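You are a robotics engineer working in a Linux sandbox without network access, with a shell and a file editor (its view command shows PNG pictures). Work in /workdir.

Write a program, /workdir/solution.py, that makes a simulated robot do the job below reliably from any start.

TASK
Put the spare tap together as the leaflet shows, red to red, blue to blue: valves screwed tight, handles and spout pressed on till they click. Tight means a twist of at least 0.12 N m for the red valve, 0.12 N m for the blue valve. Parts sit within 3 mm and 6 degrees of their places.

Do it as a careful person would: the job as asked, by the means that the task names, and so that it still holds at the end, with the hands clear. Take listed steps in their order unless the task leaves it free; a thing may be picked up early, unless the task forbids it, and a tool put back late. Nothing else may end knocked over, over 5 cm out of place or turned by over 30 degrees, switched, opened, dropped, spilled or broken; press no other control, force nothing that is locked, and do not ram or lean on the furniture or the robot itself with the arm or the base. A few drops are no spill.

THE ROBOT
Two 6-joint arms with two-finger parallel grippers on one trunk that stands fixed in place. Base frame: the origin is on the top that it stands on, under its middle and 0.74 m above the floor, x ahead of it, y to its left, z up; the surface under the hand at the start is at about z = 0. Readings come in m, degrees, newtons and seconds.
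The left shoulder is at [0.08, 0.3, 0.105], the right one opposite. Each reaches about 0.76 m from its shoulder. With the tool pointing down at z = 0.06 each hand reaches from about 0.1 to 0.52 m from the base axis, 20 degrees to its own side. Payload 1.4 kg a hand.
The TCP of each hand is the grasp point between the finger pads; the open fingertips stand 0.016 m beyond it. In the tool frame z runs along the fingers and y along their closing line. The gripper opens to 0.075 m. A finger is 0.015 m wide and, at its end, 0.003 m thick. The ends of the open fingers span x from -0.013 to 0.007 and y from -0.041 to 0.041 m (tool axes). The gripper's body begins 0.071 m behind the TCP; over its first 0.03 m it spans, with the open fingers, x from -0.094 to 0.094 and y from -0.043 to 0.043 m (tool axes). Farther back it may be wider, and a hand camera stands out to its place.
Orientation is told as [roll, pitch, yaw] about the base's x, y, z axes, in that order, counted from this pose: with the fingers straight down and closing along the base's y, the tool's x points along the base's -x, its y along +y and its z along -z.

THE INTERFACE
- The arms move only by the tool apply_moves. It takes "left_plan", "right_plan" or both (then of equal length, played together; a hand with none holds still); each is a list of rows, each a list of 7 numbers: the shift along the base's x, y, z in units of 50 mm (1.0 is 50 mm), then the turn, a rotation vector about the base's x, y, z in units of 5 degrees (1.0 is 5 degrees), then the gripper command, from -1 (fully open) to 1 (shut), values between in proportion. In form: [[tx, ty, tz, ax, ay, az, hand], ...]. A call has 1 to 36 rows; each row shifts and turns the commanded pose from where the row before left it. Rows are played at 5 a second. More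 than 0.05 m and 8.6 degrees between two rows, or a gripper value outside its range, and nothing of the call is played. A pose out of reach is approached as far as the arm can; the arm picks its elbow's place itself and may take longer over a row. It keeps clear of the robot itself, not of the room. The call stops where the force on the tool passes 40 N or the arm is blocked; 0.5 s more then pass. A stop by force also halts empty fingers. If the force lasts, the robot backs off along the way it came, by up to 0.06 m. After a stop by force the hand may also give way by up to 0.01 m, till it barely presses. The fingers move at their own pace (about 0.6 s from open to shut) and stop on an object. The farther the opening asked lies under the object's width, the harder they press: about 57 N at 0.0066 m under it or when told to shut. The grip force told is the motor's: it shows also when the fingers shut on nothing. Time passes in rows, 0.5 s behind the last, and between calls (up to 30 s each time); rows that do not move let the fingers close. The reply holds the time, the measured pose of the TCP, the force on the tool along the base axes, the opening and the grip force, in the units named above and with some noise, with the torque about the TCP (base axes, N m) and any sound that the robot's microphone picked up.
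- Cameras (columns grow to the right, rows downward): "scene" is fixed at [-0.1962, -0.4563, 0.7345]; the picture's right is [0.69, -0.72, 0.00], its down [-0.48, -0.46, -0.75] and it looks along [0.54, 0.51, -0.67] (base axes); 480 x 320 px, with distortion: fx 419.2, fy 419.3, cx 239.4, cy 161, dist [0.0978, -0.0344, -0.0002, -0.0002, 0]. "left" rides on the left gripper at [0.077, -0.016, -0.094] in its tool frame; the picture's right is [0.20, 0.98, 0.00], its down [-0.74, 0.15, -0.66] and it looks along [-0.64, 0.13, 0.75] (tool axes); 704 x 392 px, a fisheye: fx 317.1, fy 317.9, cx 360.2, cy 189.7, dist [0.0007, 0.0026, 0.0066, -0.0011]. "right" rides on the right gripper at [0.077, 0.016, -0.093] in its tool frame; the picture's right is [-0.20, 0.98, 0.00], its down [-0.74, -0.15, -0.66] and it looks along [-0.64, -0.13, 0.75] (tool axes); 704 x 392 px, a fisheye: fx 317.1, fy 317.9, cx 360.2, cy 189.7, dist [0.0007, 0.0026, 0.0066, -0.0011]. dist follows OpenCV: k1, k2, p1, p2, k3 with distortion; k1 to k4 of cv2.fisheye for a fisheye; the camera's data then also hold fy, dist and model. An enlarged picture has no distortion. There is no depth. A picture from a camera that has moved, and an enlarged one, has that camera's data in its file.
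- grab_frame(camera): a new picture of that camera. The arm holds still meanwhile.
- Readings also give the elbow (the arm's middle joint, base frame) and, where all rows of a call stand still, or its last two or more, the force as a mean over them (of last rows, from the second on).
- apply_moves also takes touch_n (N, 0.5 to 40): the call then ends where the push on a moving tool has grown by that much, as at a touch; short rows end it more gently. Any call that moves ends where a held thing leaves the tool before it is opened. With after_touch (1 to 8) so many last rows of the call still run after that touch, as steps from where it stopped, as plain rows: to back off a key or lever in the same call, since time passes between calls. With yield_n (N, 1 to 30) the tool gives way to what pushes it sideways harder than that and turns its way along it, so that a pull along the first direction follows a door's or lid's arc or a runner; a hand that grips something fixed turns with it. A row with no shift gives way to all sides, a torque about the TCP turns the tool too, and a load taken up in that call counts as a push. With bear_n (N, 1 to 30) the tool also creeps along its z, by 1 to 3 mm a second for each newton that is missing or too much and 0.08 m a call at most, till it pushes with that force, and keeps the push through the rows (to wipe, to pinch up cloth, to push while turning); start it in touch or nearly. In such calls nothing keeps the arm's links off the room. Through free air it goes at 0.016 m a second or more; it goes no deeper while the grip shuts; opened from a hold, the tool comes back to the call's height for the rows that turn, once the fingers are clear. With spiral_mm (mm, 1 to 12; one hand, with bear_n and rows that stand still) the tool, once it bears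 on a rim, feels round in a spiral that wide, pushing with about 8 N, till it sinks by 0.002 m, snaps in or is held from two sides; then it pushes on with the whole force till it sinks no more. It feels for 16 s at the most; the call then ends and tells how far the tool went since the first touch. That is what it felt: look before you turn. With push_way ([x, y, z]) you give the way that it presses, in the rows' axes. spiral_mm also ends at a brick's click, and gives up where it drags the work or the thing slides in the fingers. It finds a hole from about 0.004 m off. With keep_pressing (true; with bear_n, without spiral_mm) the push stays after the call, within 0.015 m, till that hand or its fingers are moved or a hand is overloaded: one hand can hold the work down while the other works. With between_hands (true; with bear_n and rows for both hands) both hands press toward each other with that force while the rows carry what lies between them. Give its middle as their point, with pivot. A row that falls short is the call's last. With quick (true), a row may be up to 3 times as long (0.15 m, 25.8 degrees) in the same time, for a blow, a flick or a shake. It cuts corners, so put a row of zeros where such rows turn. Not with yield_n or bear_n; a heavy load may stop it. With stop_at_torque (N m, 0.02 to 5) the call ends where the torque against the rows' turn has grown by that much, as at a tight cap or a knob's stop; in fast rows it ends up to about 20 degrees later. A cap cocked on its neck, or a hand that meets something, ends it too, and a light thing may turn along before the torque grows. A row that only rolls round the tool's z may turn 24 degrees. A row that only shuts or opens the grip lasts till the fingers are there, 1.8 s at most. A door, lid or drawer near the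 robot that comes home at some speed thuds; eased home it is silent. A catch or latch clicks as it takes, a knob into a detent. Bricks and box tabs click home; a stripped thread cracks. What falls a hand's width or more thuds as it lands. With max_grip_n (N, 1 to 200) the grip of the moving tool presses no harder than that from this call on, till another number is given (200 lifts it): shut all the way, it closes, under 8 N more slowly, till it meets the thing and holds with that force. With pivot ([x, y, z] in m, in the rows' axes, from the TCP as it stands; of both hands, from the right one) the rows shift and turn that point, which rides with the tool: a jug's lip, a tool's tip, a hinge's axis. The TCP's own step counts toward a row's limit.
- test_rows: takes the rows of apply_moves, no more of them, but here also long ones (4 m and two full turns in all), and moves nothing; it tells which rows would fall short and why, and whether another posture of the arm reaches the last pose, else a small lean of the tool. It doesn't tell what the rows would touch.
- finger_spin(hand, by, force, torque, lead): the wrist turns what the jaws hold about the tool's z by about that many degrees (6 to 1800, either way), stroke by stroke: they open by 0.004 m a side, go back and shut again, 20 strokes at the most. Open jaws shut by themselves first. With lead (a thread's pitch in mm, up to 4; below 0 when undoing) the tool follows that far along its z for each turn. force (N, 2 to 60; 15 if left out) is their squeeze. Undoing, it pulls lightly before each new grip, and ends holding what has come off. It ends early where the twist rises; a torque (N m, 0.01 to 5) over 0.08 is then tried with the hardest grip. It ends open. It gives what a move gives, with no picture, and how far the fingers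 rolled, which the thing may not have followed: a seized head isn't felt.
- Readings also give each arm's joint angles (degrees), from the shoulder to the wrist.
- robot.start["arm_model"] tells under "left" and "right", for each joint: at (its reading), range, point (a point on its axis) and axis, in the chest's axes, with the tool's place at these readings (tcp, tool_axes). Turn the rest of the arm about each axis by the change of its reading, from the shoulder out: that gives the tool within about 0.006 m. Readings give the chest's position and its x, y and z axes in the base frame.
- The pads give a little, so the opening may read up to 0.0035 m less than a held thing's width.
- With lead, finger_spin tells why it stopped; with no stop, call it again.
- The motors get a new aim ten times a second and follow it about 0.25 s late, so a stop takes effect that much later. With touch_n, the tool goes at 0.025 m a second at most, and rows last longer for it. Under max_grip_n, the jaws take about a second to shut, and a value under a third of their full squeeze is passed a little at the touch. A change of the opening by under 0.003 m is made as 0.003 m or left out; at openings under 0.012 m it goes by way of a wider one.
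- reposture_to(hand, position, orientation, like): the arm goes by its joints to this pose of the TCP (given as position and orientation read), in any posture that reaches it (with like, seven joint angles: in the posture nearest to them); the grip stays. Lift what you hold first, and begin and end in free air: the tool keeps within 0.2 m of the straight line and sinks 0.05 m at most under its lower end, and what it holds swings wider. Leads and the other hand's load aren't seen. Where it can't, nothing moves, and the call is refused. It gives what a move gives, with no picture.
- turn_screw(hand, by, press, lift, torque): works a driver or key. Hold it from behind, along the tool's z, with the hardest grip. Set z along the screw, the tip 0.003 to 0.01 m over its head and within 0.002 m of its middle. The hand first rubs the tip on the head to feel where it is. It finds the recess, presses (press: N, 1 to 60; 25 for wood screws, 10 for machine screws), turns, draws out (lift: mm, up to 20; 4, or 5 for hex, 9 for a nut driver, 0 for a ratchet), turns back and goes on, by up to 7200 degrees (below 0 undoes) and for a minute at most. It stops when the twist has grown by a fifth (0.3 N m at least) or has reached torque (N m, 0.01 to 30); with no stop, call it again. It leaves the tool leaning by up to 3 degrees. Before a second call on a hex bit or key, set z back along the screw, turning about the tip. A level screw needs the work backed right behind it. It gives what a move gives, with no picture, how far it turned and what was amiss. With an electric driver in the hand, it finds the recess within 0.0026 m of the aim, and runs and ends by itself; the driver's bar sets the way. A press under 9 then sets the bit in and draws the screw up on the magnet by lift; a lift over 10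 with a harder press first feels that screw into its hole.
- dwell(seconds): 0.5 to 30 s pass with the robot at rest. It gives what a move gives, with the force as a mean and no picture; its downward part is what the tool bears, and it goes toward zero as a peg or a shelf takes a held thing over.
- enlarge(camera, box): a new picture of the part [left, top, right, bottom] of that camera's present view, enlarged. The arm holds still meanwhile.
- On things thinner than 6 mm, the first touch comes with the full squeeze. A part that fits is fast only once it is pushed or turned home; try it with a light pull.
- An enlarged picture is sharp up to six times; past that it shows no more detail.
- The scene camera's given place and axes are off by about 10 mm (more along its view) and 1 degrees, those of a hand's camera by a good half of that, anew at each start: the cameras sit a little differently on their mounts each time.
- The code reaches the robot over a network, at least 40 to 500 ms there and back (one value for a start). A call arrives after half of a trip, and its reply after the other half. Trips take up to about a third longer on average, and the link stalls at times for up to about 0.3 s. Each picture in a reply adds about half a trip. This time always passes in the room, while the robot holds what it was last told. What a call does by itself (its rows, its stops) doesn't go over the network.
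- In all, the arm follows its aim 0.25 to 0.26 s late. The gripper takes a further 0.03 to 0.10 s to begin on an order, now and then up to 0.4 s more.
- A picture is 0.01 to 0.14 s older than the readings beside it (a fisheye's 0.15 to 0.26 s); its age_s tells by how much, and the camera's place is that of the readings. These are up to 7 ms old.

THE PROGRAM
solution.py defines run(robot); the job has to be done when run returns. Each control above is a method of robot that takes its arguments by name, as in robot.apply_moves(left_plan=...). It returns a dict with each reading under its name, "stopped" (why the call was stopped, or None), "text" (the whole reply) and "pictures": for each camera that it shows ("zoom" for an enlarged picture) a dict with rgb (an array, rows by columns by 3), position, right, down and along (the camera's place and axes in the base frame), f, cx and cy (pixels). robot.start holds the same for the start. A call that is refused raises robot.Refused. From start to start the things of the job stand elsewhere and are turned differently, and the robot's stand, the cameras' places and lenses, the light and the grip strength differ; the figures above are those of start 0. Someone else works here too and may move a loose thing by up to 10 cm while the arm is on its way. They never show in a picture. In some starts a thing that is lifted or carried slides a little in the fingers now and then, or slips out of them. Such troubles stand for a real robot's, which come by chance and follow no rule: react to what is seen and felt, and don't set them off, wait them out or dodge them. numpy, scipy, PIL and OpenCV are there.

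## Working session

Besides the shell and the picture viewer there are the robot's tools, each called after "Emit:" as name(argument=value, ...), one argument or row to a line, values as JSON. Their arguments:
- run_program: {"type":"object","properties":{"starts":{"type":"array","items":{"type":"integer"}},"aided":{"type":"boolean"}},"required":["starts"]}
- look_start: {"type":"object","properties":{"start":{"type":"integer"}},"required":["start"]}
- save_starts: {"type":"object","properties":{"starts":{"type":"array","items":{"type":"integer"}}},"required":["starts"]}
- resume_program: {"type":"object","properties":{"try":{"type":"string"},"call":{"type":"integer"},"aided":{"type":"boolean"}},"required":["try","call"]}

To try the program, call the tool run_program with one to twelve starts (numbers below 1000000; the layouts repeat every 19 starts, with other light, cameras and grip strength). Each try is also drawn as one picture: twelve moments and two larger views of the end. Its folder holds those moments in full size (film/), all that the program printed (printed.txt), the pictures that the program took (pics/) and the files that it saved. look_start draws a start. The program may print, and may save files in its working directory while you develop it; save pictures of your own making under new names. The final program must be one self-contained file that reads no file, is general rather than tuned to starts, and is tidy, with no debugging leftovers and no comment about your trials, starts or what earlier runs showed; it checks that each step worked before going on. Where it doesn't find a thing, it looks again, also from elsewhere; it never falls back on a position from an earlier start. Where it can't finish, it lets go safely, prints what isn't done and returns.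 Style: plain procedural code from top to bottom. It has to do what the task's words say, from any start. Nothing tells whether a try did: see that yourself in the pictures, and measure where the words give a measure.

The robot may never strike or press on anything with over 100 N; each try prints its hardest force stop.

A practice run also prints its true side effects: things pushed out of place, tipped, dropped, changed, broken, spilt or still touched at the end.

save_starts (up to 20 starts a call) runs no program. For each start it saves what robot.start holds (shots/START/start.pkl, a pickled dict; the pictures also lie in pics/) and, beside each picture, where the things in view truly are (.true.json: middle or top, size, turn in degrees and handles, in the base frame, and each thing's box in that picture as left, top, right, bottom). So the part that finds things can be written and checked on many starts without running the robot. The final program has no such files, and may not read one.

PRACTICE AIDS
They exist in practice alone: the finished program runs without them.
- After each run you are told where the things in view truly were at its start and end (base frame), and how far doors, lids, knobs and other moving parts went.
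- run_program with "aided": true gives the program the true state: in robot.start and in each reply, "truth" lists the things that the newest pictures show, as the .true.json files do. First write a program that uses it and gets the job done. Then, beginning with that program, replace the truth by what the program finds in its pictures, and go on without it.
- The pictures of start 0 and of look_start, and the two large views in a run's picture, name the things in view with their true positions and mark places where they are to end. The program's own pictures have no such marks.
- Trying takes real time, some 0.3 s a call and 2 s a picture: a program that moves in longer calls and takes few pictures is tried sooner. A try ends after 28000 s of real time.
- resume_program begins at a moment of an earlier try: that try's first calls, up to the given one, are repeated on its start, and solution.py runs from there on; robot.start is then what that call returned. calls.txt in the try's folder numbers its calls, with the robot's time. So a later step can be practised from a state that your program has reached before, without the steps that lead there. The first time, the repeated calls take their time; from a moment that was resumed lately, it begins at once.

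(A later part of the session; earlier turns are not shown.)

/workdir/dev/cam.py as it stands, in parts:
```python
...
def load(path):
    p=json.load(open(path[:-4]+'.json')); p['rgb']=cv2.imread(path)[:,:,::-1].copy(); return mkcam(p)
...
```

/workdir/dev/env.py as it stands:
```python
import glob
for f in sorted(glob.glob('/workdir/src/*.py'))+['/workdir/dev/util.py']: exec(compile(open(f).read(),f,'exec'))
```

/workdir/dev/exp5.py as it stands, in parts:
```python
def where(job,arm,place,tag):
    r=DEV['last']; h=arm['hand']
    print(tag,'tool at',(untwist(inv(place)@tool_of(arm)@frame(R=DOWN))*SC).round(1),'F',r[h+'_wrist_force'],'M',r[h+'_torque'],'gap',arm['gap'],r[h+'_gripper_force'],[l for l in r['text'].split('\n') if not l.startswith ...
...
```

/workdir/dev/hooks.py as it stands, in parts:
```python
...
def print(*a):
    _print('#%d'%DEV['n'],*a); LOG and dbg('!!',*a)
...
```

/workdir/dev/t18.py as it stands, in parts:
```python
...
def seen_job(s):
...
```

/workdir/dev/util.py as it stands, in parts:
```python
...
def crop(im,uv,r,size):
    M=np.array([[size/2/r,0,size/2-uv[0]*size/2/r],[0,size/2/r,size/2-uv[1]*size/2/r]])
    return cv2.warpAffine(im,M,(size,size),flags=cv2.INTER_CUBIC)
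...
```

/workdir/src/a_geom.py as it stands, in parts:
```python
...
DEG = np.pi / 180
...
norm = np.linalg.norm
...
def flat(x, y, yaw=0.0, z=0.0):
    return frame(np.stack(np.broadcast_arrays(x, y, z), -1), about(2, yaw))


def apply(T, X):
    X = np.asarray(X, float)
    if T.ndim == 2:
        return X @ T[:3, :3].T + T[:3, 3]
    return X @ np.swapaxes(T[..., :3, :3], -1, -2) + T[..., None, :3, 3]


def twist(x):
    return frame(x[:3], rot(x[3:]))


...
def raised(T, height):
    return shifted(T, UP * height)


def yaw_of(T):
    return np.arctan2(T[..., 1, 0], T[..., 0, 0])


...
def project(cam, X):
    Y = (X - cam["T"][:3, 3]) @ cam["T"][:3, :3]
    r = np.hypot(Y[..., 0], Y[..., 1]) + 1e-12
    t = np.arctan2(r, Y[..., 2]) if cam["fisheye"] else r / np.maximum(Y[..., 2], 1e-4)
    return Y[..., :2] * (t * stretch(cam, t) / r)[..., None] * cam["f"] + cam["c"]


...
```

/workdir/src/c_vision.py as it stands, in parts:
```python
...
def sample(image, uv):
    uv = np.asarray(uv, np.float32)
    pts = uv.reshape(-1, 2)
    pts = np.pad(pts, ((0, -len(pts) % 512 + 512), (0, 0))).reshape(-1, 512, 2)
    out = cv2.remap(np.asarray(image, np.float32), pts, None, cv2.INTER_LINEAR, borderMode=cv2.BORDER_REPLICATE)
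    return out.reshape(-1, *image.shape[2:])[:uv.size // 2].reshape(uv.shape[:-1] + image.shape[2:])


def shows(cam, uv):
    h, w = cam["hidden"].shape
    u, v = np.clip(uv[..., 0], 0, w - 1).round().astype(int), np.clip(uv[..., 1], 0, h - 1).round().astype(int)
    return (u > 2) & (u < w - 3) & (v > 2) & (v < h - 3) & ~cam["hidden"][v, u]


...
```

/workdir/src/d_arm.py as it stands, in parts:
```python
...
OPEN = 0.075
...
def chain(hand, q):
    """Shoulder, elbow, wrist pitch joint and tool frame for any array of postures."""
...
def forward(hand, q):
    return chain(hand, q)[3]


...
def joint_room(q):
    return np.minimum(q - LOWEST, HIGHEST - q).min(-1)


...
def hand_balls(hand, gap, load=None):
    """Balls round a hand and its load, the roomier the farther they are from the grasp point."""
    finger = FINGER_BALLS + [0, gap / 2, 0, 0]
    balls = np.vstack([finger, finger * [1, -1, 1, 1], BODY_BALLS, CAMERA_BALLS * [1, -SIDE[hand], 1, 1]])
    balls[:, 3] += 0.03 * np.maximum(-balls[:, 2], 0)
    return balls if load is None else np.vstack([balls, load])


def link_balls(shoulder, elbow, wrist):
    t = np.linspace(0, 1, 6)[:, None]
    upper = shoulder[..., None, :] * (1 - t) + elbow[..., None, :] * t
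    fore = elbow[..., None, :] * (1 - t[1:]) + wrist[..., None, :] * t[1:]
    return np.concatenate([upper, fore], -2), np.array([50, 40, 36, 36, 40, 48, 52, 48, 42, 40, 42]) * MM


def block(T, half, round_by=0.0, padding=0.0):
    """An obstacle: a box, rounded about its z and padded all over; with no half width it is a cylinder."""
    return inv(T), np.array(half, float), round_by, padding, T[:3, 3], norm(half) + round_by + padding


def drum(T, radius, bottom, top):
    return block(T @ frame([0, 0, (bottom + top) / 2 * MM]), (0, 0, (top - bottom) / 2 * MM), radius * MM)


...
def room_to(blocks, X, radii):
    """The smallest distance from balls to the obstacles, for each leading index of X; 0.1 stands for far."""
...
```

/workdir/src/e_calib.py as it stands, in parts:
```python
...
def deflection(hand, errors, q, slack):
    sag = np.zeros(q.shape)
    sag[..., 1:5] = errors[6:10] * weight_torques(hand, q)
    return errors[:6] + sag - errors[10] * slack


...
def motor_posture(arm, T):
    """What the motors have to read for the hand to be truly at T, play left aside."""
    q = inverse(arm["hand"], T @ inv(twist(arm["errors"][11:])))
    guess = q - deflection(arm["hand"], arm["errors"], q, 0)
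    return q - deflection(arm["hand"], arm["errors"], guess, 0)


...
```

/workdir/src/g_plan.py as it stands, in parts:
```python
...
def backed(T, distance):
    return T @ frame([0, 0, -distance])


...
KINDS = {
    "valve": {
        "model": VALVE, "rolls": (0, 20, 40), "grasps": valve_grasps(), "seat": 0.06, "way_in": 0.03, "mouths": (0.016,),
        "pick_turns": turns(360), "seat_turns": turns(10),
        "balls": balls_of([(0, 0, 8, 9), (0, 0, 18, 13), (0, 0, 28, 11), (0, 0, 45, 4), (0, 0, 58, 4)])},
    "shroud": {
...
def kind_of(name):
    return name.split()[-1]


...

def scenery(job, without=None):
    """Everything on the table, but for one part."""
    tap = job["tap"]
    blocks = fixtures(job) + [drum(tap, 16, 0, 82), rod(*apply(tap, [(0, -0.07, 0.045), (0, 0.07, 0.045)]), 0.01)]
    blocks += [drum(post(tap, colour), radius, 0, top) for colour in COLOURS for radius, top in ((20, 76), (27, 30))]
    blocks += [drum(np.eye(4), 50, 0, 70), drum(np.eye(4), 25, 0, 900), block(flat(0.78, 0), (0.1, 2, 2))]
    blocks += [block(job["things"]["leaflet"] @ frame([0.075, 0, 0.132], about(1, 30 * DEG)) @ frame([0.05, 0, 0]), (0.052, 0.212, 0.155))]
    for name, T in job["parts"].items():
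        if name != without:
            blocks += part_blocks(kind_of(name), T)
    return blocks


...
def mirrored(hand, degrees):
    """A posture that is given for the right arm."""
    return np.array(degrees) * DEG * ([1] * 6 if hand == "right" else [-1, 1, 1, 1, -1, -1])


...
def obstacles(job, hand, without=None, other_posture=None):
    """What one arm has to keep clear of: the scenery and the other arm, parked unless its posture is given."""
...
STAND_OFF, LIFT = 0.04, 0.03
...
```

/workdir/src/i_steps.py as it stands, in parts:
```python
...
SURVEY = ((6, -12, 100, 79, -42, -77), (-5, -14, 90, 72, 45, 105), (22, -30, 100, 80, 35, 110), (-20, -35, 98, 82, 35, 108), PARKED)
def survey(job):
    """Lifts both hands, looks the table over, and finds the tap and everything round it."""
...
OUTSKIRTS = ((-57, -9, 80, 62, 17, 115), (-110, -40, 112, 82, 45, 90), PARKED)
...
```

View /workdir/v/a.jpg

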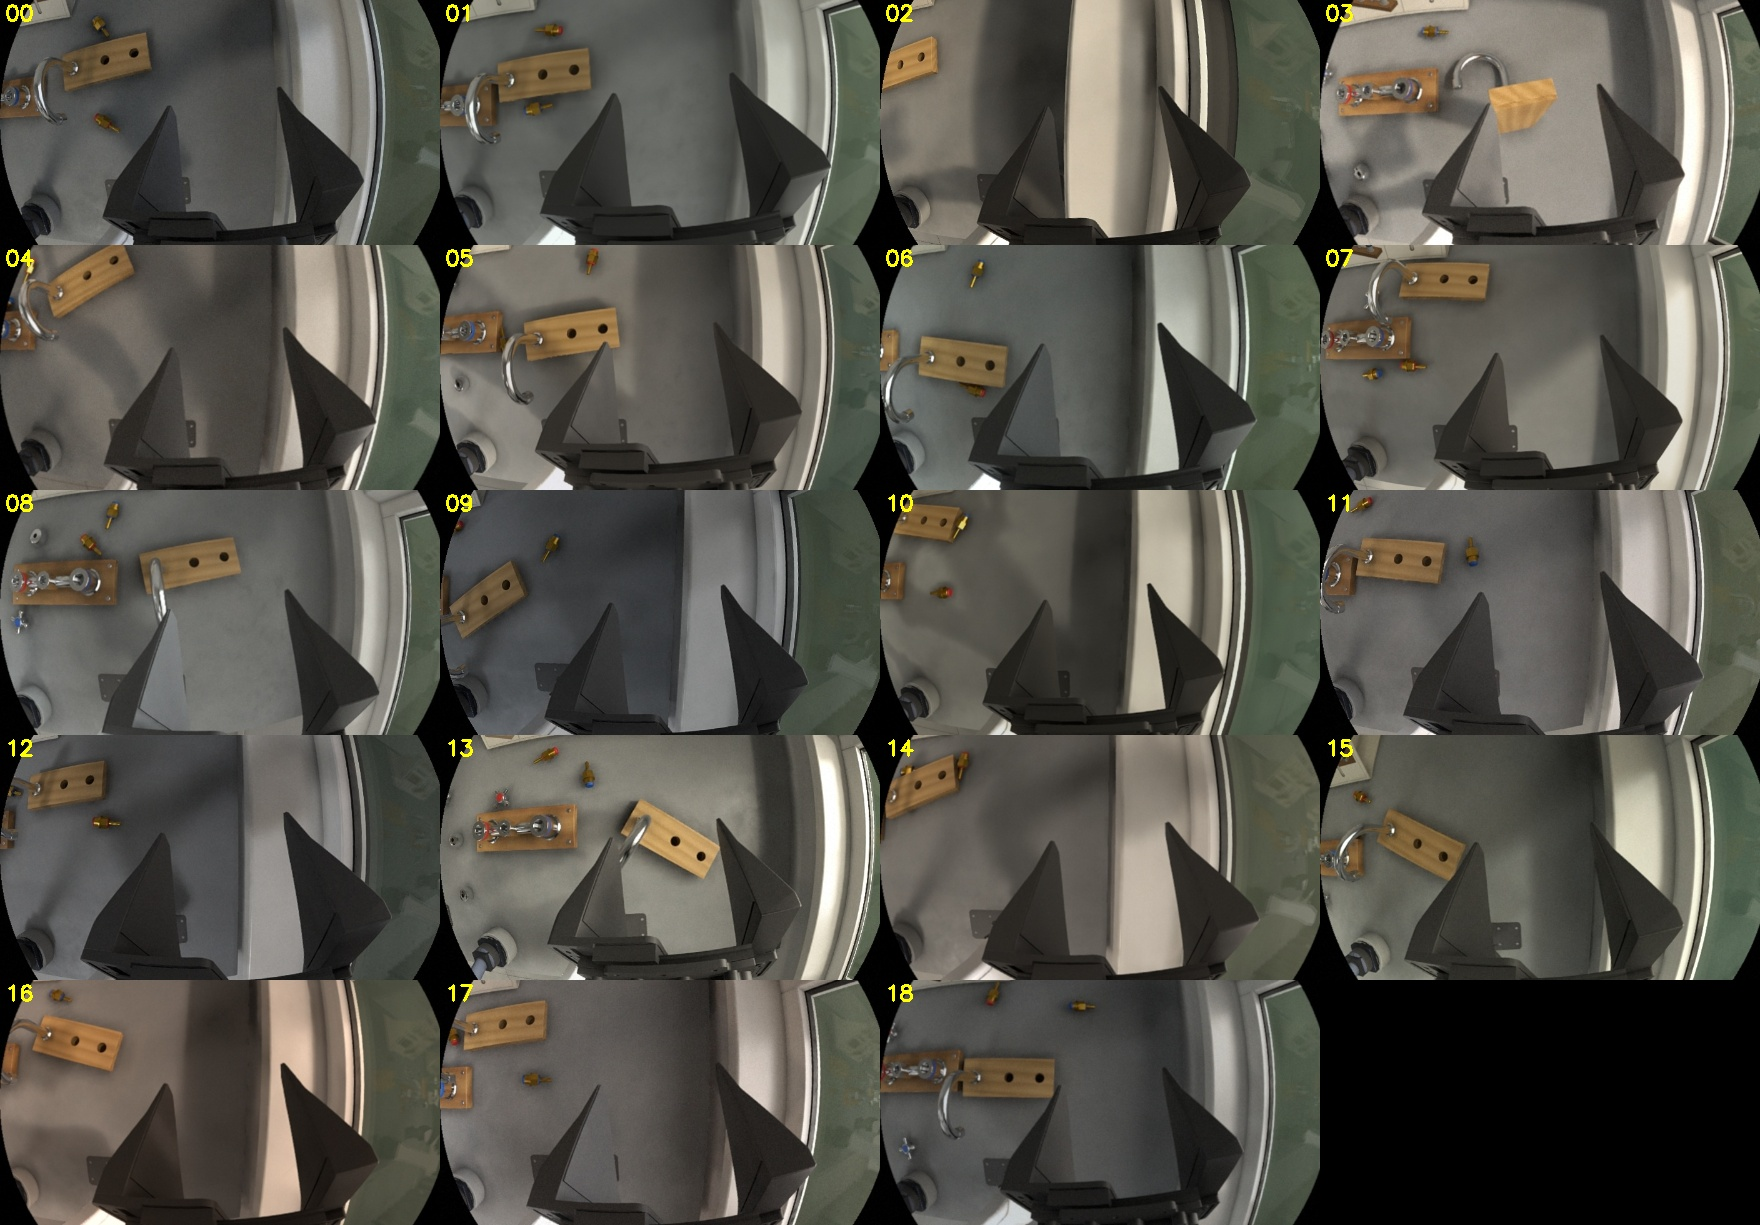

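```bash
cd /workdir && cat > dev/t32.py <<'E'
exec(open('dev/env.py').read())
exec(open('dev/t18.py').read().split("if __name__")[0].split("exec(open('dev/env.py').read())")[1])
# profile of brightness vs. angle about x axis, for each right camera: lines along x show up as steps
def profile(c):
    ang=np.arange(-10,95,.1)*DEG; eye=c['T'][:3,3]
    d=np.stack([0*ang,-np.sin(ang),-np.cos(ang)],-1)
    X=eye+d[:,None]*1+np.linspace(-.5,.5,60)[:,None]*[1,0,0]
    uv=project(c,X); ok=shows(c,uv); L=sample(c['light'],uv)
    G=np.where(ok[4:]&ok[:-4],L[4:]-L[:-4],np.nan); n=np.isfinite(G).sum(1)
    g=np.where(n>8,np.nanmedian(np.where(n[:,None]>8,G,0),1),0)
    pk=[i for i in range(1,len(g)-1) if abs(g[i])>.035 and abs(g[i])==np.abs(g[max(i-6,0):i+7]).max()]
    return [(round(ang[i+2]/DEG,1),round(g[i],2)) for i in pk]
for s in map(int,sys.argv[1:]):
    job,cams,tr=survey(s); j=seen_job(s)
    print(s,'tap',j['tap'][:2,3],'leaflet',j['things']['leaflet'][:2,3],'kit',j['things']['kit'][:2,3])
    for c in cams:
        if c['hand']=='right':
            e=c['T'][:3,3]; print('  eye',e.round(3),[(float(a),float(g),float(round(e[1]-e[2]*np.tan(a*DEG),3))) for a,g in profile(c)][:5])
E
python3 dev/t32.py 2 9 0 13 2>&1 | grep -v Warn
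```

```text
2 tap [0.3  0.28] leaflet [0.48 0.17] kit [0.36 0.78]
  eye [ 0.31 -0.18  0.46] [(2.0, -0.05000000074505806, -0.202)]
  eye [ 0.18 -0.11  0.44] [(11.5, -0.03999999910593033, -0.199)]
  eye [ 0.24 -0.23  0.46] [(-2.8, -0.03999999910593033, -0.202), (22.6, -0.07999999821186066, -0.415), (25.4, 0.3799999952316284, -0.441), (27.6, 0.3499999940395355, -0.463)]
  eye [ 0.25 -0.36  0.42] [(6.6, 0.5400000214576721, -0.407), (7.6, 0.28999999165534973, -0.414), (22.4, -0.05000000074505806, -0.532), (29.6, -0.05999999865889549, -0.598), (30.3, -0.05999999865889549, -0.605)]
9 tap [0.23 0.18] leaflet [0.44 0.19] kit [0.28 0.69]
  eye [ 0.3  -0.17  0.46] []
  eye [ 0.17 -0.1   0.44] []
  eye [ 0.24 -0.21  0.45] [(33.0, -0.05000000074505806, -0.506), (35.1, 0.23999999463558197, -0.53)]
  eye [ 0.25 -0.35  0.42] [(24.0, 0.05000000074505806, -0.536), (25.6, 0.07999999821186066, -0.55), (44.0, -0.07000000029802322, -0.755), (44.8, 0.12999999523162842, -0.766), (50.3, 0.10000000149011612, -0.855)]
0 tap [0.29 0.08] leaflet [0.47 0.1 ] kit [0.35 0.58]
  eye [ 0.32 -0.19  0.47] []
  eye [ 0.25 -0.37  0.43] [(30.3, 0.03999999910593033, -0.615), (32.1, 0.05000000074505806, -0.633), (34.4, 0.10000000149011612, -0.658), (37.1, 0.11999999731779099, -0.688), (47.0, -0.03999999910593033, -0.823)]
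  eye [ 0.24 -0.22  0.46] [(64.1, 0.5299999713897705, -1.173), (66.4, -0.05000000074505806, -1.279), (69.0, 0.03999999910593033, -1.424)]
  eye [ 0.18 -0.11  0.44] [(-7.1, 0.03999999910593033, -0.057)]
13 tap [ 0.29 -0.13] leaflet [ 0.5  -0.21] kit [0.38 0.36]
  eye [ 0.33 -0.21  0.47] []
  eye [ 0.2  -0.12  0.44] []
  eye [ 0.24 -0.24  0.46] [(53.6, 0.18000000715255737, -0.864), (58.7, 0.1599999964237213, -0.996), (60.5, 0.4000000059604645, -1.053), (64.5, -0.12999999523162842, -1.204), (66.0, 0.1599999964237213, -1.273)]
  eye [ 0.24 -0.38  0.42] [(38.3, -0.10999999940395355, -0.711), (40.0, -0.03999999910593033, -0.731), (48.5, 0.12999999523162842, -0.854), (54.0, 0.10999999940395355, -0.958), (56.4, 0.36000001430511475, -1.013)]
```

```bash
cd /workdir && cat >> dev/t32.py <<'E'
if len(sys.argv)==1:
  for s in sorted(SURVEYS):
    job,cams,tr=survey(s); j=seen_job(s); ty=j['tap'][1,3]
    c=min([c for c in cams if c['hand']=='right'],key=lambda c:c['q'][0]); e=c['T'][:3,3]
    print(s,'tap',j['tap'][:2,3].round(3),round(yaw_of(j['tap'])/DEG),'kit-tap',(j['things']['kit'][:2,3]-j['tap'][:2,3]).round(3),[(round(float(e[1]-(e[2]-.135)*np.tan(a*DEG)-ty),3),round(float(g),2)) for a,g in profile(c) if -.85<e[1]-(e[2]-.135)*np.tan(a*DEG)-ty<-.62 and abs(g)>.08][:4])
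  for p in SURVEY+OUTSKIRTS:
    q=mirrored('right',p); T=forward('right',q); b=hand_balls('right',OPEN); X=apply(T,b[:,:3]); k=(X[:,1]-b[:,3]).argmin()
    print(p,T[:3,3].round(3),'rightmost',round(X[k,1]-b[k,3],3),X[k].round(2),'lowest',(X[:,2]-b[:,3]).min().round(3))
E
python3 dev/t32.py 2>&1 | grep -v Warn | cut -c1-200
```

```text
0 tap [0.29 0.08] 1 kit-tap [0.06 0.5 ] [(-0.645, 0.1), (-0.666, 0.12)]
1 tap [0.23 0.03] 1 kit-tap [0.06 0.5 ] [(-0.644, 0.16), (-0.672, 0.12), (-0.81, -0.09)]
2 tap [0.3  0.28] 1 kit-tap [0.07 0.5 ] [(-0.675, 0.54), (-0.68, 0.29), (-0.829, 0.18)]
3 tap [ 0.29 -0.11] 2 kit-tap [0.05 0.51] [(-0.646, 0.11), (-0.686, 0.21), (-0.801, -0.14)]
4 tap [0.28 0.13] -1 kit-tap [0.07 0.5 ] [(-0.627, -0.09), (-0.656, 0.1), (-0.675, 0.18), (-0.782, -0.12)]
5 tap [0.29 0.03] 0 kit-tap [0.07 0.5 ] [(-0.649, 0.21), (-0.675, 0.28), (-0.814, -0.09), (-0.829, 0.11)]
6 tap [0.23 0.13] 2 kit-tap [0.06 0.5 ] [(-0.674, 0.18)]
7 tap [ 0.28 -0.01] 1 kit-tap [0.06 0.5 ] [(-0.645, 0.13), (-0.673, 0.23), (-0.792, -0.21), (-0.823, 0.13)]
8 tap [ 0.29 -0.12] -1 kit-tap [0.07 0.5 ] [(-0.64, 0.16), (-0.68, 0.21), (-0.825, -0.11)]
9 tap [0.23 0.18] 2 kit-tap [0.06 0.5 ] [(-0.817, 0.13)]
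10 tap [0.28 0.18] 0 kit-tap [0.07 0.5 ] [(-0.655, 0.36), (-0.668, 0.27), (-0.785, -0.19), (-0.816, 0.17)]
11 tap [0.28 0.09] 1 kit-tap [0.06 0.5 ] [(-0.67, 0.14)]
12 tap [0.29 0.18] 0 kit-tap [0.07 0.5 ] [(-0.644, -0.16), (-0.654, 0.28), (-0.812, 0.17)]
13 tap [ 0.28 -0.13] -4 kit-tap [0.1  0.49] [(-0.641, 0.11), (-0.678, 0.36), (-0.764, -0.09), (-0.798, -0.24)]
14 tap [0.29 0.18] 1 kit-tap [0.07 0.5 ] [(-0.653, 0.19), (-0.811, 0.12)]
15 tap [0.23 0.13] 0 kit-tap [0.07 0.5 ] [(-0.64, 0.1), (-0.658, 0.21), (-0.674, 0.25), (-0.787, -0.11)]
16 tap [0.29 0.13] 1 kit-tap [0.06 0.5 ] [(-0.67, 0.18), (-0.769, -0.15), (-0.814, 0.13)]
17 tap [0.25 0.07] -1 kit-tap [0.08 0.5 ] [(-0.631, 0.09), (-0.655, 0.13), (-0.678, 0.22), (-0.816, -0.09)]
18 tap [ 0.29 -0.01] 1 kit-tap [0.06 0.5 ] [(-0.642, 0.11), (-0.671, 0.2), (-0.761, -0.09), (-0.821, 0.09)]
(6, -12, 100, 79, -42, -77) [ 0.31 -0.42  0.27] rightmost -0.44 [ 0.25 -0.42  0.38] lowest 0.227
(-5, -14, 90, 72, 45, 105) [ 0.35 -0.18  0.35] rightmost -0.365 [ 0.28 -0.32  0.42] lowest 0.292
(22, -30, 100, 80, 35, 110) [ 0.2  -0.1   0.32] rightmost -0.296 [ 0.18 -0.25  0.41] lowest 0.28
(-20, -35, 98, 82, 35, 108) [ 0.27 -0.24  0.34] rightmost -0.381 [ 0.15 -0.34  0.43] lowest 0.295
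(-58, -38, 103, 82, 24, 111) [ 0.24 -0.4   0.3 ] rightmost -0.476 [ 0.15 -0.46  0.33] lowest 0.273
(-57, -9, 80, 62, 17, 115) [ 0.33 -0.56  0.36] rightmost -0.621 [ 0.23 -0.61  0.39] lowest 0.32
(-110, -40, 112, 82, 45, 90) [ 0.15 -0.48  0.29] rightmost -0.521 [ 0.15 -0.52  0.3 ] lowest 0.245
(-58, -38, 103, 82, 24, 111) [ 0.24 -0.4   0.3 ] rightmost -0.476 [ 0.15 -0.46  0.33] lowest 0.273
```

```bash
cd /workdir && for s in 0 1 2 4 5 6; do echo "== $s"; cut -c1-150 runs/024_start$s/printed.txt | sed 's/; the commanded.*//' | uniq -f1 ; done; sed -n 285,312p runs/024_start2/log.txt | cut -c1-170; head -30 runs/024_start6/log.txt | cut -c1-250
```

```text
== 0
#165 blue valve: the blue valve isn't in the hand as it should be
#512 DONE ['red valve', 'blue valve', 'red shroud', 'blue shroud', 'red handle', 'blue handle', 'spout']
== 1
#23 red valve: the red valve isn't where it was
#45 red valve: the tap can't be made out
#225 blue valve: the blue valve isn't where it was
#346 red shroud: the left arm was stopped on its way: stopped in row 4 (left hand): the held thing left the tool
#478 blue handle: the blue handle isn't in the hand as it should be
#594 DONE ['red valve', 'blue valve', 'red shroud', 'blue shroud', 'red handle', 'blue handle', 'spout']
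== 2
#38 red valve: the left arm was stopped on its way: stopped in row 5 (left hand): the held thing left the tool
#169 blue valve: the blue valve isn't in the hand as it should be
#322 blue shroud: the left arm was stopped on its way: stopped in row 7 (left hand): the held thing left the tool
#426 blue handle: the blue handle isn't where it was
#450 blue handle: the left arm was stopped on its way: stopped in row 11 (left hand): the held thing left the tool
#614 DONE ['red valve', 'blue valve', 'red shroud', 'blue shroud', 'red handle', 'blue handle', 'spout']
== 4
#42 red valve: the red valve isn't in the hand as it should be
#525 DONE ['red valve', 'blue valve', 'red shroud', 'blue shroud', 'red handle', 'blue handle', 'spout']
== 5
#133 blue valve: the right arm was stopped on its way: stopped in row 5 (right hand): the held thing left the tool
#486 DONE ['red valve', 'blue valve', 'red shroud', 'blue shroud', 'red handle', 'blue handle', 'spout']
== 6
#21 red valve: no clear way for the left arm
#56 NOT DONE red valve
#56 DONE []
   d164 fit handle q=0.07 n=198 moved [ 7.4 -6.4  4.9  0.3 -0.   1.5]
!! blue handle: the blue handle isn't where it was
   d165 fit handle q=0.02 n=175 moved [-1.4  0.2 -0.1 -0.   0.   0.2]
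   d166 fit tap q=0.80 n=195 moved [ 1.   0.4 -2.6  0.8  0.2  0.3]
   d167 fit handle q=0.51 n=170 moved [ 2.3  0.9 -8.7  0.6 -2.4 -0.1]
   d168 fit handle q=0.55 n=694 moved [-2.3 -0.3 10.4 -0.8  1.8  1. ]
blue handle {'opening': 0.056, 'width': 0.026, 'cost': 0.08163265306122448, 'seats': True, 'score': 1.9069816043418781, 'hand': 'left', 'to_seat': True} [-0.17  0.   -0.9
   d169 fit handle q=0.47 n=198 moved [ 1.  -0.4 -1.5 -0.5  0.3 -1.3]
   d170 fit handle q=0.51 n=647 moved [-0.2  0.2  0.9  0.7  0.1  0.1]
   d171 fit handle q=0.48 n=226 moved [ 0.2 -0.7  0.  -0.3  0.  -0.4]
   d172 fit handle q=0.54 n=689 moved [0.1 0.5 0.3 0.4 0.1 0.3]
gap 0.0269 0.026 [-0.3  0.2  5.5]
   d173 fit handle q=0.53 n=162 moved [ 1.4 -0.  -1.1  0.5  3.3  0.6]
   d174 fit handle q=0.50 n=550 moved [-0.2  0.3  0.5  0.4 -0.2  0. ]
   #450 left {} F [-0.2, 0.6, -0.4] gap 0.0 | heard: thud stopped in row 11 (left hand): the held thing left the tool
!! blue handle: the left arm was stopped on its way: stopped in row 11 (left hand): the held thing left the tool; the commanded pose is now the measured one
   d175 fit tap q=0.78 n=272 moved [ 0.6  0.5 -2.   0.9  0.3  0.2]
   d176 fit handle q=0.01 n=167 moved [-1.4 -1.   0.3  0.  -0.  -4.5]
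   #469 left {} F [0.3, -0.1, -1.4] gap 0.0751 | stops so far: 1, the hardest at 45 N stopped in row 6 (right hand): the force on the tool passed its limit at 45 N (the r
   #472 left {} F [0.0, -0.4, 0.7] gap 0.0751 | stops so far: 1, the hardest at 45 N
   #475 left {} F [-0.3, 0.0, 1.2] gap 0.0751 | stops so far: 1, the hardest at 45 N
   #478 left {} F [0.0, 0.4, 0.9] gap 0.0751 | stops so far: 1, the hardest at 45 N
   d177 fit tap q=0.75 n=360 moved [-0.1 -0.1 -1.4  0.3  0.1 -0.1]
   d178 fit handle q=0.48 n=185 moved [ 1.2  1.3  0.1 -1.7  1.9  4.1]
   d179 fit handle q=0.59 n=682 moved [-0.9 -0.2  1.7  0.9 -0.9 -0.3]
blue handle {'opening': 0.056, 'width': 0.026, 'cost': 0.08163265306122448, 'seats': True, 'score': 1.9069819645123869, 'hand': 'left', 'to_seat': True} [-0.17  0.   -0.9
   #481 left {} F [0.7, -0.3, 0.1] gap 0.0561 | stops so far: 1, the hardest at 45 N
   #482 left {} F [0.3, -0.6, -0.2] gap 0.0561 | stops so far: 1, the hardest at 45 N
{'spout': array([ 224., -116.,   30.]), 'red valve': array([ 158., -243.,   15.]), 'blue valve': array([ 435., -210.,   15.]), 'blue handle': array([347., 121.,   0.]), 'red handle': array([333., 248.,   0.]), 'red shroud': array([ 95., 447.,  -0.]),
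== mark red_valve call 16 t 17.6
   d001 fit valve q=0.69 n=189 moved [-4.9  1.4  1.7  4.  -5.2 29.1]
   d002 fit valve q=0.69 n=686 moved [-0.6 -0.  -0.3  0.1 -0.2  1.6]
   d003 fit holder q=0.79 n=249 moved [-0.4 -0.3  5.4  0.9  0.7 -0.4]
   d004 fit valve q=0.69 n=117 moved [  1.4  -4.   -3.8   4.8  -2.9 -24.5]
red valve {'opening': 0.023, 'width': 0.019, 'cost': 1.02, 'seats': False, 'score': -0.4278933505699176, 'hand': 'left', 'to_seat': False} [ 0.82  0.   -0.57] [ 0.3  -0.19  0.02]
!! red valve: no clear way for the left arm
   d005 fit valve q=0.68 n=195 moved [ 0.4 -0.4  0.7 -0.1 -0.8 30.3]
   d006 fit valve q=0.69 n=681 moved [-0.5 -0.1 -0.4  0.3 -0.1  0.2]
   d007 fit holder q=0.82 n=237 moved [-0.3  0.8  6.3  0.1  0.2 -0.3]
   d008 fit valve q=0.67 n=120 moved [  2.9   0.6  -2.5   5.7  -0.3 -28.2]
red valve {'opening': 0.023, 'width': 0.019, 'cost': 1.02, 'seats': False, 'score': -0.46430210147413664, 'hand': 'left', 'to_seat': False} [ 0.82  0.   -0.57] [ 0.3  -0.19  0.02]
!! red valve: no clear way for the left arm
   d009 fit valve q=0.72 n=191 moved [ 0.4  1.1  0.6 -1.  -0.1 30.1]
   d010 fit valve q=0.68 n=690 moved [-0.2 -0.4 -0.4  0.7  0.   0.3]
   d011 fit holder q=0.82 n=235 moved [-0.5 -1.   6.1 -0.6  0.5  0.2]
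   d012 fit valve q=0.62 n=124 moved [  3.3  -1.2   0.7   5.3   0.4 -12.5]
red valve {'opening': 0.023, 'width': 0.019, 'cost': 1.02, 'seats': False, 'score': -0.5463084755191603, 'hand': 'left', 'to_seat': False} [ 0.82  0.   -0.57] [ 0.3  -0.19  0.02]
!! red valve: no clear way for the left arm
   d013 fit valve q=0.69 n=187 moved [ 0.2  0.3  0.4 -0.5  0.1 29.8]
   d014 fit valve q=0.71 n=662 moved [-0.4 -0.1 -0.4  0.5  0.2  0.8]
   d015 fit holder q=0.81 n=237 moved [-0.2  0.   6.3 -0.5  0.4  0.1]
   d016 fit valve q=0.65 n=122 moved [  2.5  -0.2   1.    5.2  -1.2 -23. ]
red valve {'opening': 0.023, 'width': 0.019, 'cost': 1.02, 'seats': False, 'score': -0.5294464753836814, 'hand': 'left', 'to_seat': False} [ 0.82  0.   -0.57] [ 0.3  -0.19  0.02]
!! red valve: no clear way for the left arm
   d017 fit valve q=0.66 n=189 moved [ 0.5  0.4  0.2 -0.2 -1.1 29.5]
   d018 fit valve q=0.69 n=694 moved [-0.9 -0.  -0.2  0.4  0.8  1. ]
   d019 fit holder q=0.82 n=239 moved [ 0.2  0.2  6.2 -0.3  0.3 -0. ]
   d020 fit valve q=0.65 n=121 moved [ 3.2 -0.1 -0.7  4.  -2.1  3.6]
```

```bash
cd /workdir && python3 - <<'E'
import re
p='src/g_plan.py'; s=open(p).read()
s=s.replace('''    blocks += [drum(np.eye(4), 50, 0, 70), drum(np.eye(4), 25, 0, 900), block(flat(0.78, 0), (0.1, 2, 2))]
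''','''    blocks += [drum(np.eye(4), 50, 0, 70), drum(np.eye(4), 25, 0, 900), block(flat(0.78, 0), (0.1, 2, 2))]
    blocks += [block(flat(0, tap[1, 3] - distance - 0.5), (2, 0.5, height)) for distance, height in WINDOW]
''')
s=s.replace('''def scenery(job, without=None):''','''# The window sill and the pane: how far they are to the right of the tap's board, and how high they reach.
WINDOW = ((0.665, 0.145), (0.785, 2.0))


def scenery(job, without=None):''')
open(p,'w').write(s)
E
time python3 dev/t18.py 2>&1 | cut -c1-220
```

```text
0 R-96w62/74:1.0>R-65w22/44:1.9 | R+65w22/44:1.4 | L+0:1.5 | L+10:1.5 | L-10:1.9 | L-10:1.9 | R+20z54:1.9 3s
1 L+55w22/44:1.4 | R+70w7/15:0.4>R-70w22/44:1.8 | L+0:1.6 | L+30:0.9 | L-10:1.9 | L-10:1.9 | R+20z54:1.9 3s
2 L-70w22/44:1.6 | L+130w19/27:0.8>L-70w22/44:1.8 | L+10:1.5 | L+10:1.5 | L-10:1.9 | missing | L+20z54:1.2>L+25z39:1.1 3s
3 missing | R-65w22/44:1.9 | R+10:1.5 | R+10:1.5 | R-10:1.9 | R-10:1.9 | missing 1s
4 R-80w22/44:1.2 | R-130w19/33:0.9>R-65w22/44:1.9 | L+0:1.5 | L+10:1.5 | L-10:1.9 | L-10:1.9 | R+20z54:1.4>L+20z54:1.7 4s
5 R+65w22/44:1.4 | R-130w19/27:0.5>R-70w22/44:1.7 | L+10:1.5 | L+10:1.3 | L-10:1.9 | L-20:1.6 | R+20z54:1.9 2s
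6 FAIL | R+60w22/44:1.5 | L+0:1.6 | L+0:1.6 | L-10:1.9 | L-10:1.9 | L+20z54:1.9 2s
7 R+55w22/44:1.3 | L+55w22/44:1.8 | L+0:1.6 | L+10:1.3 | L-10:1.9 | R+0:1.8 | R+20z54:1.9 1s
8 R+55w22/36:1.1 | R+70w22/44:0.8 | R+10:1.5 | R+20:1.3 | R-10:1.9 | R-10:1.7 | R+20z54:1.6 1s
9 L+60w22/44:1.3 | R+65w22/44:1.4 | L+0:1.6 | L+0:1.6 | L-10:1.9 | L+0:1.9 | R+30z55:1.4 1s
10 R-70w22/44:1.6 | R+55w19/27:0.1>R+55w22/44:1.8 | L-10:1.4 | L+0:1.6 | L-10:1.9 | L-10:1.9 | L+20z54:1.9 4s
11 L+55w22/44:1.8 | R-80w22/44:1.2 | L+0:1.6 | FAIL | L-10:1.9 | L-10:1.9 | L+20z54:1.9 4s
12 R-65w22/44:1.9 | L-120w22/44:1.5>R-65w22/36:1.6 | L+10:1.5 | L+10:1.5 | L-10:1.9 | L-10:1.9 | L+20z54:1.6 5s
13 R+55w22/44:1.8 | R-120w22/44:1.5>R-65w22/44:1.9 | R+0:1.6 | R+0:1.6 | R+0:1.2 | R-30:1.2 | R+20z54:1.9 4s
14 R+90w19/27:0.6>R-65w22/44:1.9 | FAIL | L+10:1.5 | L+10:1.5 | L-10:1.9 | L-10:1.9 | R+20z54:1.3>L+20z54:1.7 5s
15 R+65w22/44:0.9 | R-120w19/41:1.1>R-65w22/44:1.9 | L+0:1.6 | L+0:1.6 | L-10:1.9 | L+10:1.9 | R+20z54:1.4>L+25z54:1.7 4s
16 L+80w19/41:1.3>L+55w22/44:1.8 | R+65w22/44:1.4 | L+0:1.5 | L+10:1.5 | L-10:1.9 | L-10:1.9 | L+20z54:1.9 5s
17 R-100w22/44:1.5>R-70w22/44:1.8 | R-65w22/44:1.9 | L-10:1.5 | L+10:1.5 | L-10:1.9 | L-10:1.8 | L+20z54:1.8 4s
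18 R-120w22/44:1.5>R-70w22/44:1.8 | R-70w22/44:1.2 | L+0:1.5 | L+20:1.3 | L-10:1.9 | R-10:1.9 | R+20z54:1.9 3s
real	1m0.768s
user	0m59.781s
sys	0m1.144s
```

```bash
cd /workdir && cat > dev/t33.py <<'E'
exec(open('dev/t18.py').read().split("if __name__")[0])
ims=[]
for s,n in((6,'red valve'),(14,'blue valve'),(11,'blue shroud')):
    job,cams,tr=survey(s); j=seen_job(s); p=j['parts'][n][:3,3]
    print(s,n,p.round(3),[(t['name'],t['centre'],t.get('yaw')) for t in tr if 'holder' in t['name'] or n.split()[1] in t['name']])
    cs=sorted([c for c in cams if shows(c,project(c,p))],key=lambda c:norm((c['T'][:3,3]-p)[:2]))[:2]
    ims.append(np.vstack([crop(np.clip(c['rgb'][:,:,::-1]*1.4,0,255).astype(np.uint8),project(c,p),90,420) for c in (cs*2)[:2]]))
job,cams,tr=survey(3); print([(t['name'],t['centre'],t.get('size'),t.get('yaw')) for t in tr if 'holder' in t['name'] or 'spout' in t['name'] or 'valve' in t['name']])
p=np.array([.3,-.37,.03]); cs=sorted([c for c in cams if shows(c,project(c,p))],key=lambda c:norm((c['T'][:3,3]-p)[:2]))[:2]
ims.append(np.vstack([crop(c['rgb'][:,:,::-1],project(c,p),130,420) for c in cs]))
cv2.imwrite('v/a.jpg',np.hstack(ims))
E
python3 dev/t33.py
```

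```text
6 red valve [ 0.16 -0.24  0.01] [('valve shroud', [0.263, 0.348, 0.014], -27.0), ('valve shroud', [0.11, 0.446, 0.014], 125.0), ('red valve', [0.16, -0.214, 0.013], 73.0), ('blue valve', [0.399, -0.21, 0.013], 164.0), ('valve holder', [0.217, -0.191, 0.014], -97.0), ('spout holder', [0.31, 0.63, 0.013], -90.0)]
14 blue valve [ 0.41 -0.    0.01] [('valve shroud', [0.189, 0.146, 0.014], 34.0), ('valve shroud', [0.216, 0.492, 0.014], 92.0), ('red valve', [0.405, -0.178, 0.013], 175.0), ('blue valve', [0.406, -0.034, 0.012], -159.0), ('valve holder', [0.362, -0.071, 0.014], -74.0), ('spout holder', [0.36, 0.68, 0.013], -90.0)]
11 blue shroud [0.14 0.29 0.  ] [('valve shroud', [0.467, 0.36, 0.014], -2.0), ('valve shroud', [0.147, 0.29, 0.014], 104.0), ('valve holder', [0.319, -0.176, 0.014], -95.0), ('spout holder', [0.36, 0.58, 0.013], -90.0)]
[('valve shroud', [0.192, 0.127, 0.014], [0.039, 0.039, 0.027], 67.0), ('valve shroud', [0.111, -0.036, 0.014], [0.039, 0.039, 0.027], 20.0), ('red valve', [0.187, -0.737, 0.011], [0.027, 0.027, 0.062], -68.0), ('blue valve', [0.421, -0.242, 0.013], [0.027, 0.027, 0.062], -97.0), ('swan spout', [0.291, -0.357, 0.025], [0.028, 0.125, 0.166], -34.0), ('filter spout', [0.387, 0.348, 0.085], [0.018, 0.085, 0.159], -30.0), ('spout holder', [0.36, 0.38, 0.013], [0.07, 0.15, 0.025], -90.0), ('valve holder', [0.236, -0.415, 0.1], [0.2, 0.08, 0.027], 10.0)]
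```

View /workdir/v/a.jpg

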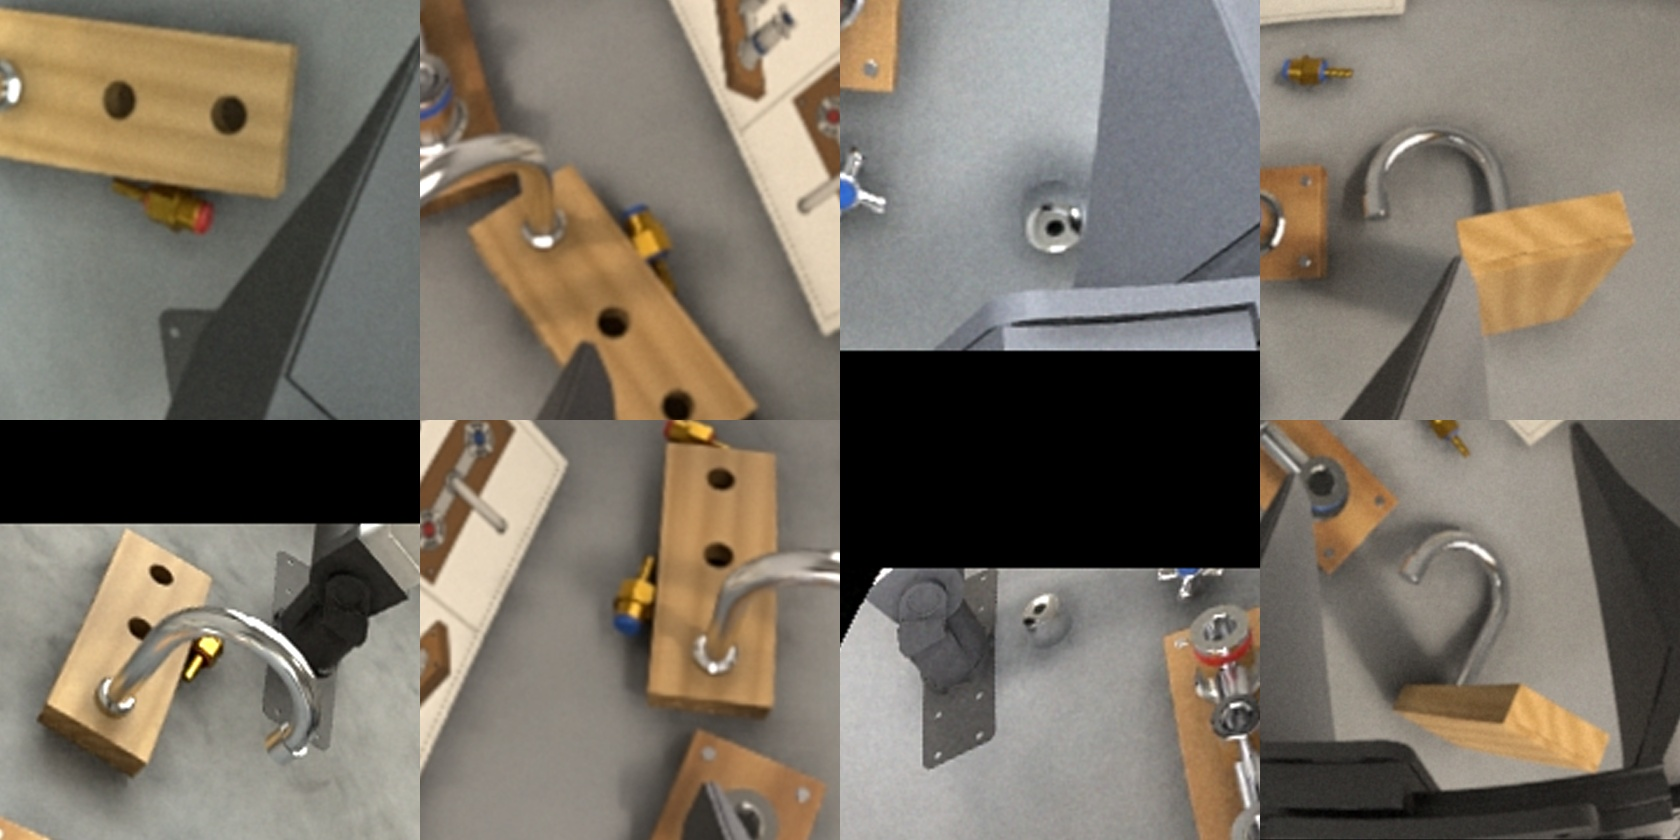

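```bash
cd /workdir && cat > dev/t34.py <<'E'
exec(open('dev/t18.py').read().split("if __name__")[0])
def detail(arm,q,balls,blocks):
    hand=arm['hand']; shoulder,elbow,wrist,T=chain(hand,q+deflection(hand,arm['errors'],q,0))
    X=apply(T@twist(arm['errors'][11:]),balls[:,:3]); links,radii=link_balls(shoulder,elbow,wrist)
    per=np.array([np.minimum(room_to([b],X,balls[:,3]),room_to([b],links[...,2:,:],radii[2:])).min(-1) for b in blocks])
    far=balls[:,2]<-.035; table=(X[...,2]-balls[:,3])[...,far].min((-1,-2))
    big=balls[:,3]>.012; own=np.concatenate([links[...,:7,:],shoulder[...,None,:]*[1,1,.4]],-2)
    gaps=(norm(X[...,big,None,:]-own[...,None,:,:],axis=-1)-balls[big,3,None]-np.r_[radii[:7],.055]).min((-1,-2,-3))
    return per.min(0),per.argmin(0),table,gaps
def why(job,n,top=4):
    kind=kind_of(n); G=KINDS[kind]['grasps']
    for h,arm in job['arms'].items():
        blocks=obstacles(job,h,n); tools=(job['parts'][n]@KINDS[kind]['pick_turns'])[:,None]@G['tool']; k=np.broadcast_to(np.arange(len(G['tool'])),tools.shape[:2]).ravel(); tools=tools.reshape(-1,4,4)
        ways=np.stack([backed(tools,STAND_OFF),backed(tools,.018),tools,raised(tools,LIFT-.004)],-3); q=motor_posture(arm,ways); ok=joint_room(q).min(-1)>DEG
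        rows=[]
        for gap in np.unique(G['opening']):
            t=ok&(G['opening'][k]==gap)
            if t.any(): rows+=list(zip(np.nonzero(t)[0],*detail(arm,q[t],hand_balls(h,gap),blocks)))
        print(h,'reachable',ok.sum(),'of',len(ok))
        for key in (lambda r:-min(r[1],r[3],r[4]-.005),lambda r:-min(r[1],r[3],r[4]+.02)):
          for i,c,b,t,s in sorted(rows,key=key)[:top]:
            print('   obst %.1f at'%(c*1e3),blocks[b][4].round(2),'table %.0f self %.0f'%(t*1e3,s*1e3),'w/open',G['width'][k[i]],round(G['opening'][k[i]],3),'z',tools[i,:3,2].round(2),'q',(q[i,2]/DEG).round())
if __name__=='__main__':
  for s,n in((6,'red valve'),(14,'blue valve'),(11,'blue shroud')):
    job=seen_job(s); print('==',s,n)
    if s==6: job=pickle.load(open('runs/024_start6/dev.pkl','rb'))[0]
    why(job,n,2)
E
python3 dev/t34.py
```

```text
== 6 red valve
left reachable 394 of 1608
   obst 0.4 at [ 0.22 -0.19  0.  ] table 30 self 156 w/open 0.019 0.023 z [-0.15 -0.57 -0.8 ] q [-78.  43.  71.  29. -17.  27.]
   obst -0.9 at [ 0.07 -0.32  0.05] table 42 self 148 w/open 0.019 0.023 z [-0.13 -0.5  -0.85] q [-79.  47.  62.  39. -15.  27.]
   obst 0.4 at [ 0.22 -0.19  0.  ] table 30 self 156 w/open 0.019 0.023 z [-0.15 -0.57 -0.8 ] q [-78.  43.  71.  29. -17.  27.]
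   obst -0.9 at [ 0.07 -0.32  0.05] table 42 self 148 w/open 0.019 0.023 z [-0.13 -0.5  -0.85] q [-79.  47.  62.  39. -15.  27.]
right reachable 734 of 1608
   obst -2.2 at [ 0.22 -0.19  0.  ] table 41 self 7 w/open 0.019 0.023 z [-0.24 -0.14 -0.96] q [ 38.  -6. 140.  65.   3. -36.]
   obst -3.4 at [ 0.22 -0.19  0.  ] table 40 self 7 w/open 0.019 0.027 z [-0.24 -0.14 -0.96] q [ 38.  -6. 140.  65.   3. -36.]
   obst 0.1 at [ 0.22 -0.19  0.  ] table 54 self -12 w/open 0.019 0.023 z [ 0.09  0.3  -0.95] q [ 28. -43. 154.  57.  14. -43.]
   obst -0.7 at [ 0.22 -0.19  0.  ] table 45 self -13 w/open 0.019 0.023 z [-0.05 -0.19 -0.98] q [ 47. -13. 144.  61.  -5. -25.]
== 14 blue valve
left reachable 219 of 1608
   obst -0.4 at [ 0.37 -0.07  0.  ] table 37 self 128 w/open 0.007 0.011 z [-0.21 -0.61 -0.76] q [-35.  52.  56.  59. -39.  34.]
   obst -0.6 at [ 0.37 -0.07  0.  ] table 44 self 123 w/open 0.007 0.011 z [-0.11 -0.43 -0.89] q [-40.  52.  52.  63. -24.  37.]
   obst -0.4 at [ 0.37 -0.07  0.  ] table 37 self 128 w/open 0.007 0.011 z [-0.21 -0.61 -0.76] q [-35.  52.  56.  59. -39.  34.]
   obst -0.6 at [ 0.37 -0.07  0.  ] table 44 self 123 w/open 0.007 0.011 z [-0.11 -0.43 -0.89] q [-40.  52.  52.  63. -24.  37.]
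right reachable 974 of 1608
   obst -0.7 at [ 0.37 -0.07  0.  ] table 44 self 110 w/open 0.007 0.011 z [-0.27  0.4  -0.88] q [ 29.  45.  66.  74.  29. -69.]
   obst -1.0 at [ 0.37 -0.07  0.  ] table 40 self 114 w/open 0.007 0.011 z [-0.27  0.47 -0.84] q [ 27.  44.  69.  71.  34. -70.]
   obst -0.7 at [ 0.37 -0.07  0.  ] table 44 self 110 w/open 0.007 0.011 z [-0.27  0.4  -0.88] q [ 29.  45.  66.  74.  29. -69.]
   obst -1.0 at [ 0.37 -0.07  0.  ] table 40 self 114 w/open 0.007 0.011 z [-0.27  0.47 -0.84] q [ 27.  44.  69.  71.  34. -70.]
== 11 blue shroud
left reachable 290 of 624
   obst 18.3 at [0.26 0.28 0.02] table -1 self 6 w/open 0.038 0.052 z [-0.45 -0.45 -0.77] q [ 26.  11. 139.  65. -10. -14.]
   obst 12.1 at [0.26 0.28 0.02] table -1 self 6 w/open 0.038 0.066 z [-0.45 -0.45 -0.77] q [ 26.  11. 139.  65. -10. -14.]
   obst 24.1 at [0.26 0.28 0.02] table 18 self 4 w/open 0.038 0.052 z [-0.35 -0.35 -0.87] q [ 24.  -0. 143.  63.  -8. -17.]
   obst 17.8 at [0.26 0.28 0.02] table 18 self 2 w/open 0.038 0.066 z [-0.35 -0.35 -0.87] q [ 24.  -0. 143.  63.  -8. -17.]
right reachable 44 of 624
   obst -15.8 at [0.28 0.09 0.  ] table -6 self 144 w/open 0.038 0.052 z [-0.54  0.54 -0.64] q [ 72.  60.  45.  45.  42. -49.]
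   obst -15.8 at [0.28 0.09 0.  ] table -6 self 144 w/open 0.038 0.066 z [-0.54  0.54 -0.64] q [ 72.  60.  45.  45.  42. -49.]
   obst -15.8 at [0.28 0.09 0.  ] table -6 self 144 w/open 0.038 0.052 z [-0.54  0.54 -0.64] q [ 72.  60.  45.  45.  42. -49.]
   obst -15.8 at [0.28 0.09 0.  ] table -6 self 144 w/open 0.038 0.066 z [-0.54  0.54 -0.64] q [ 72.  60.  45.  45.  42. -49.]
```

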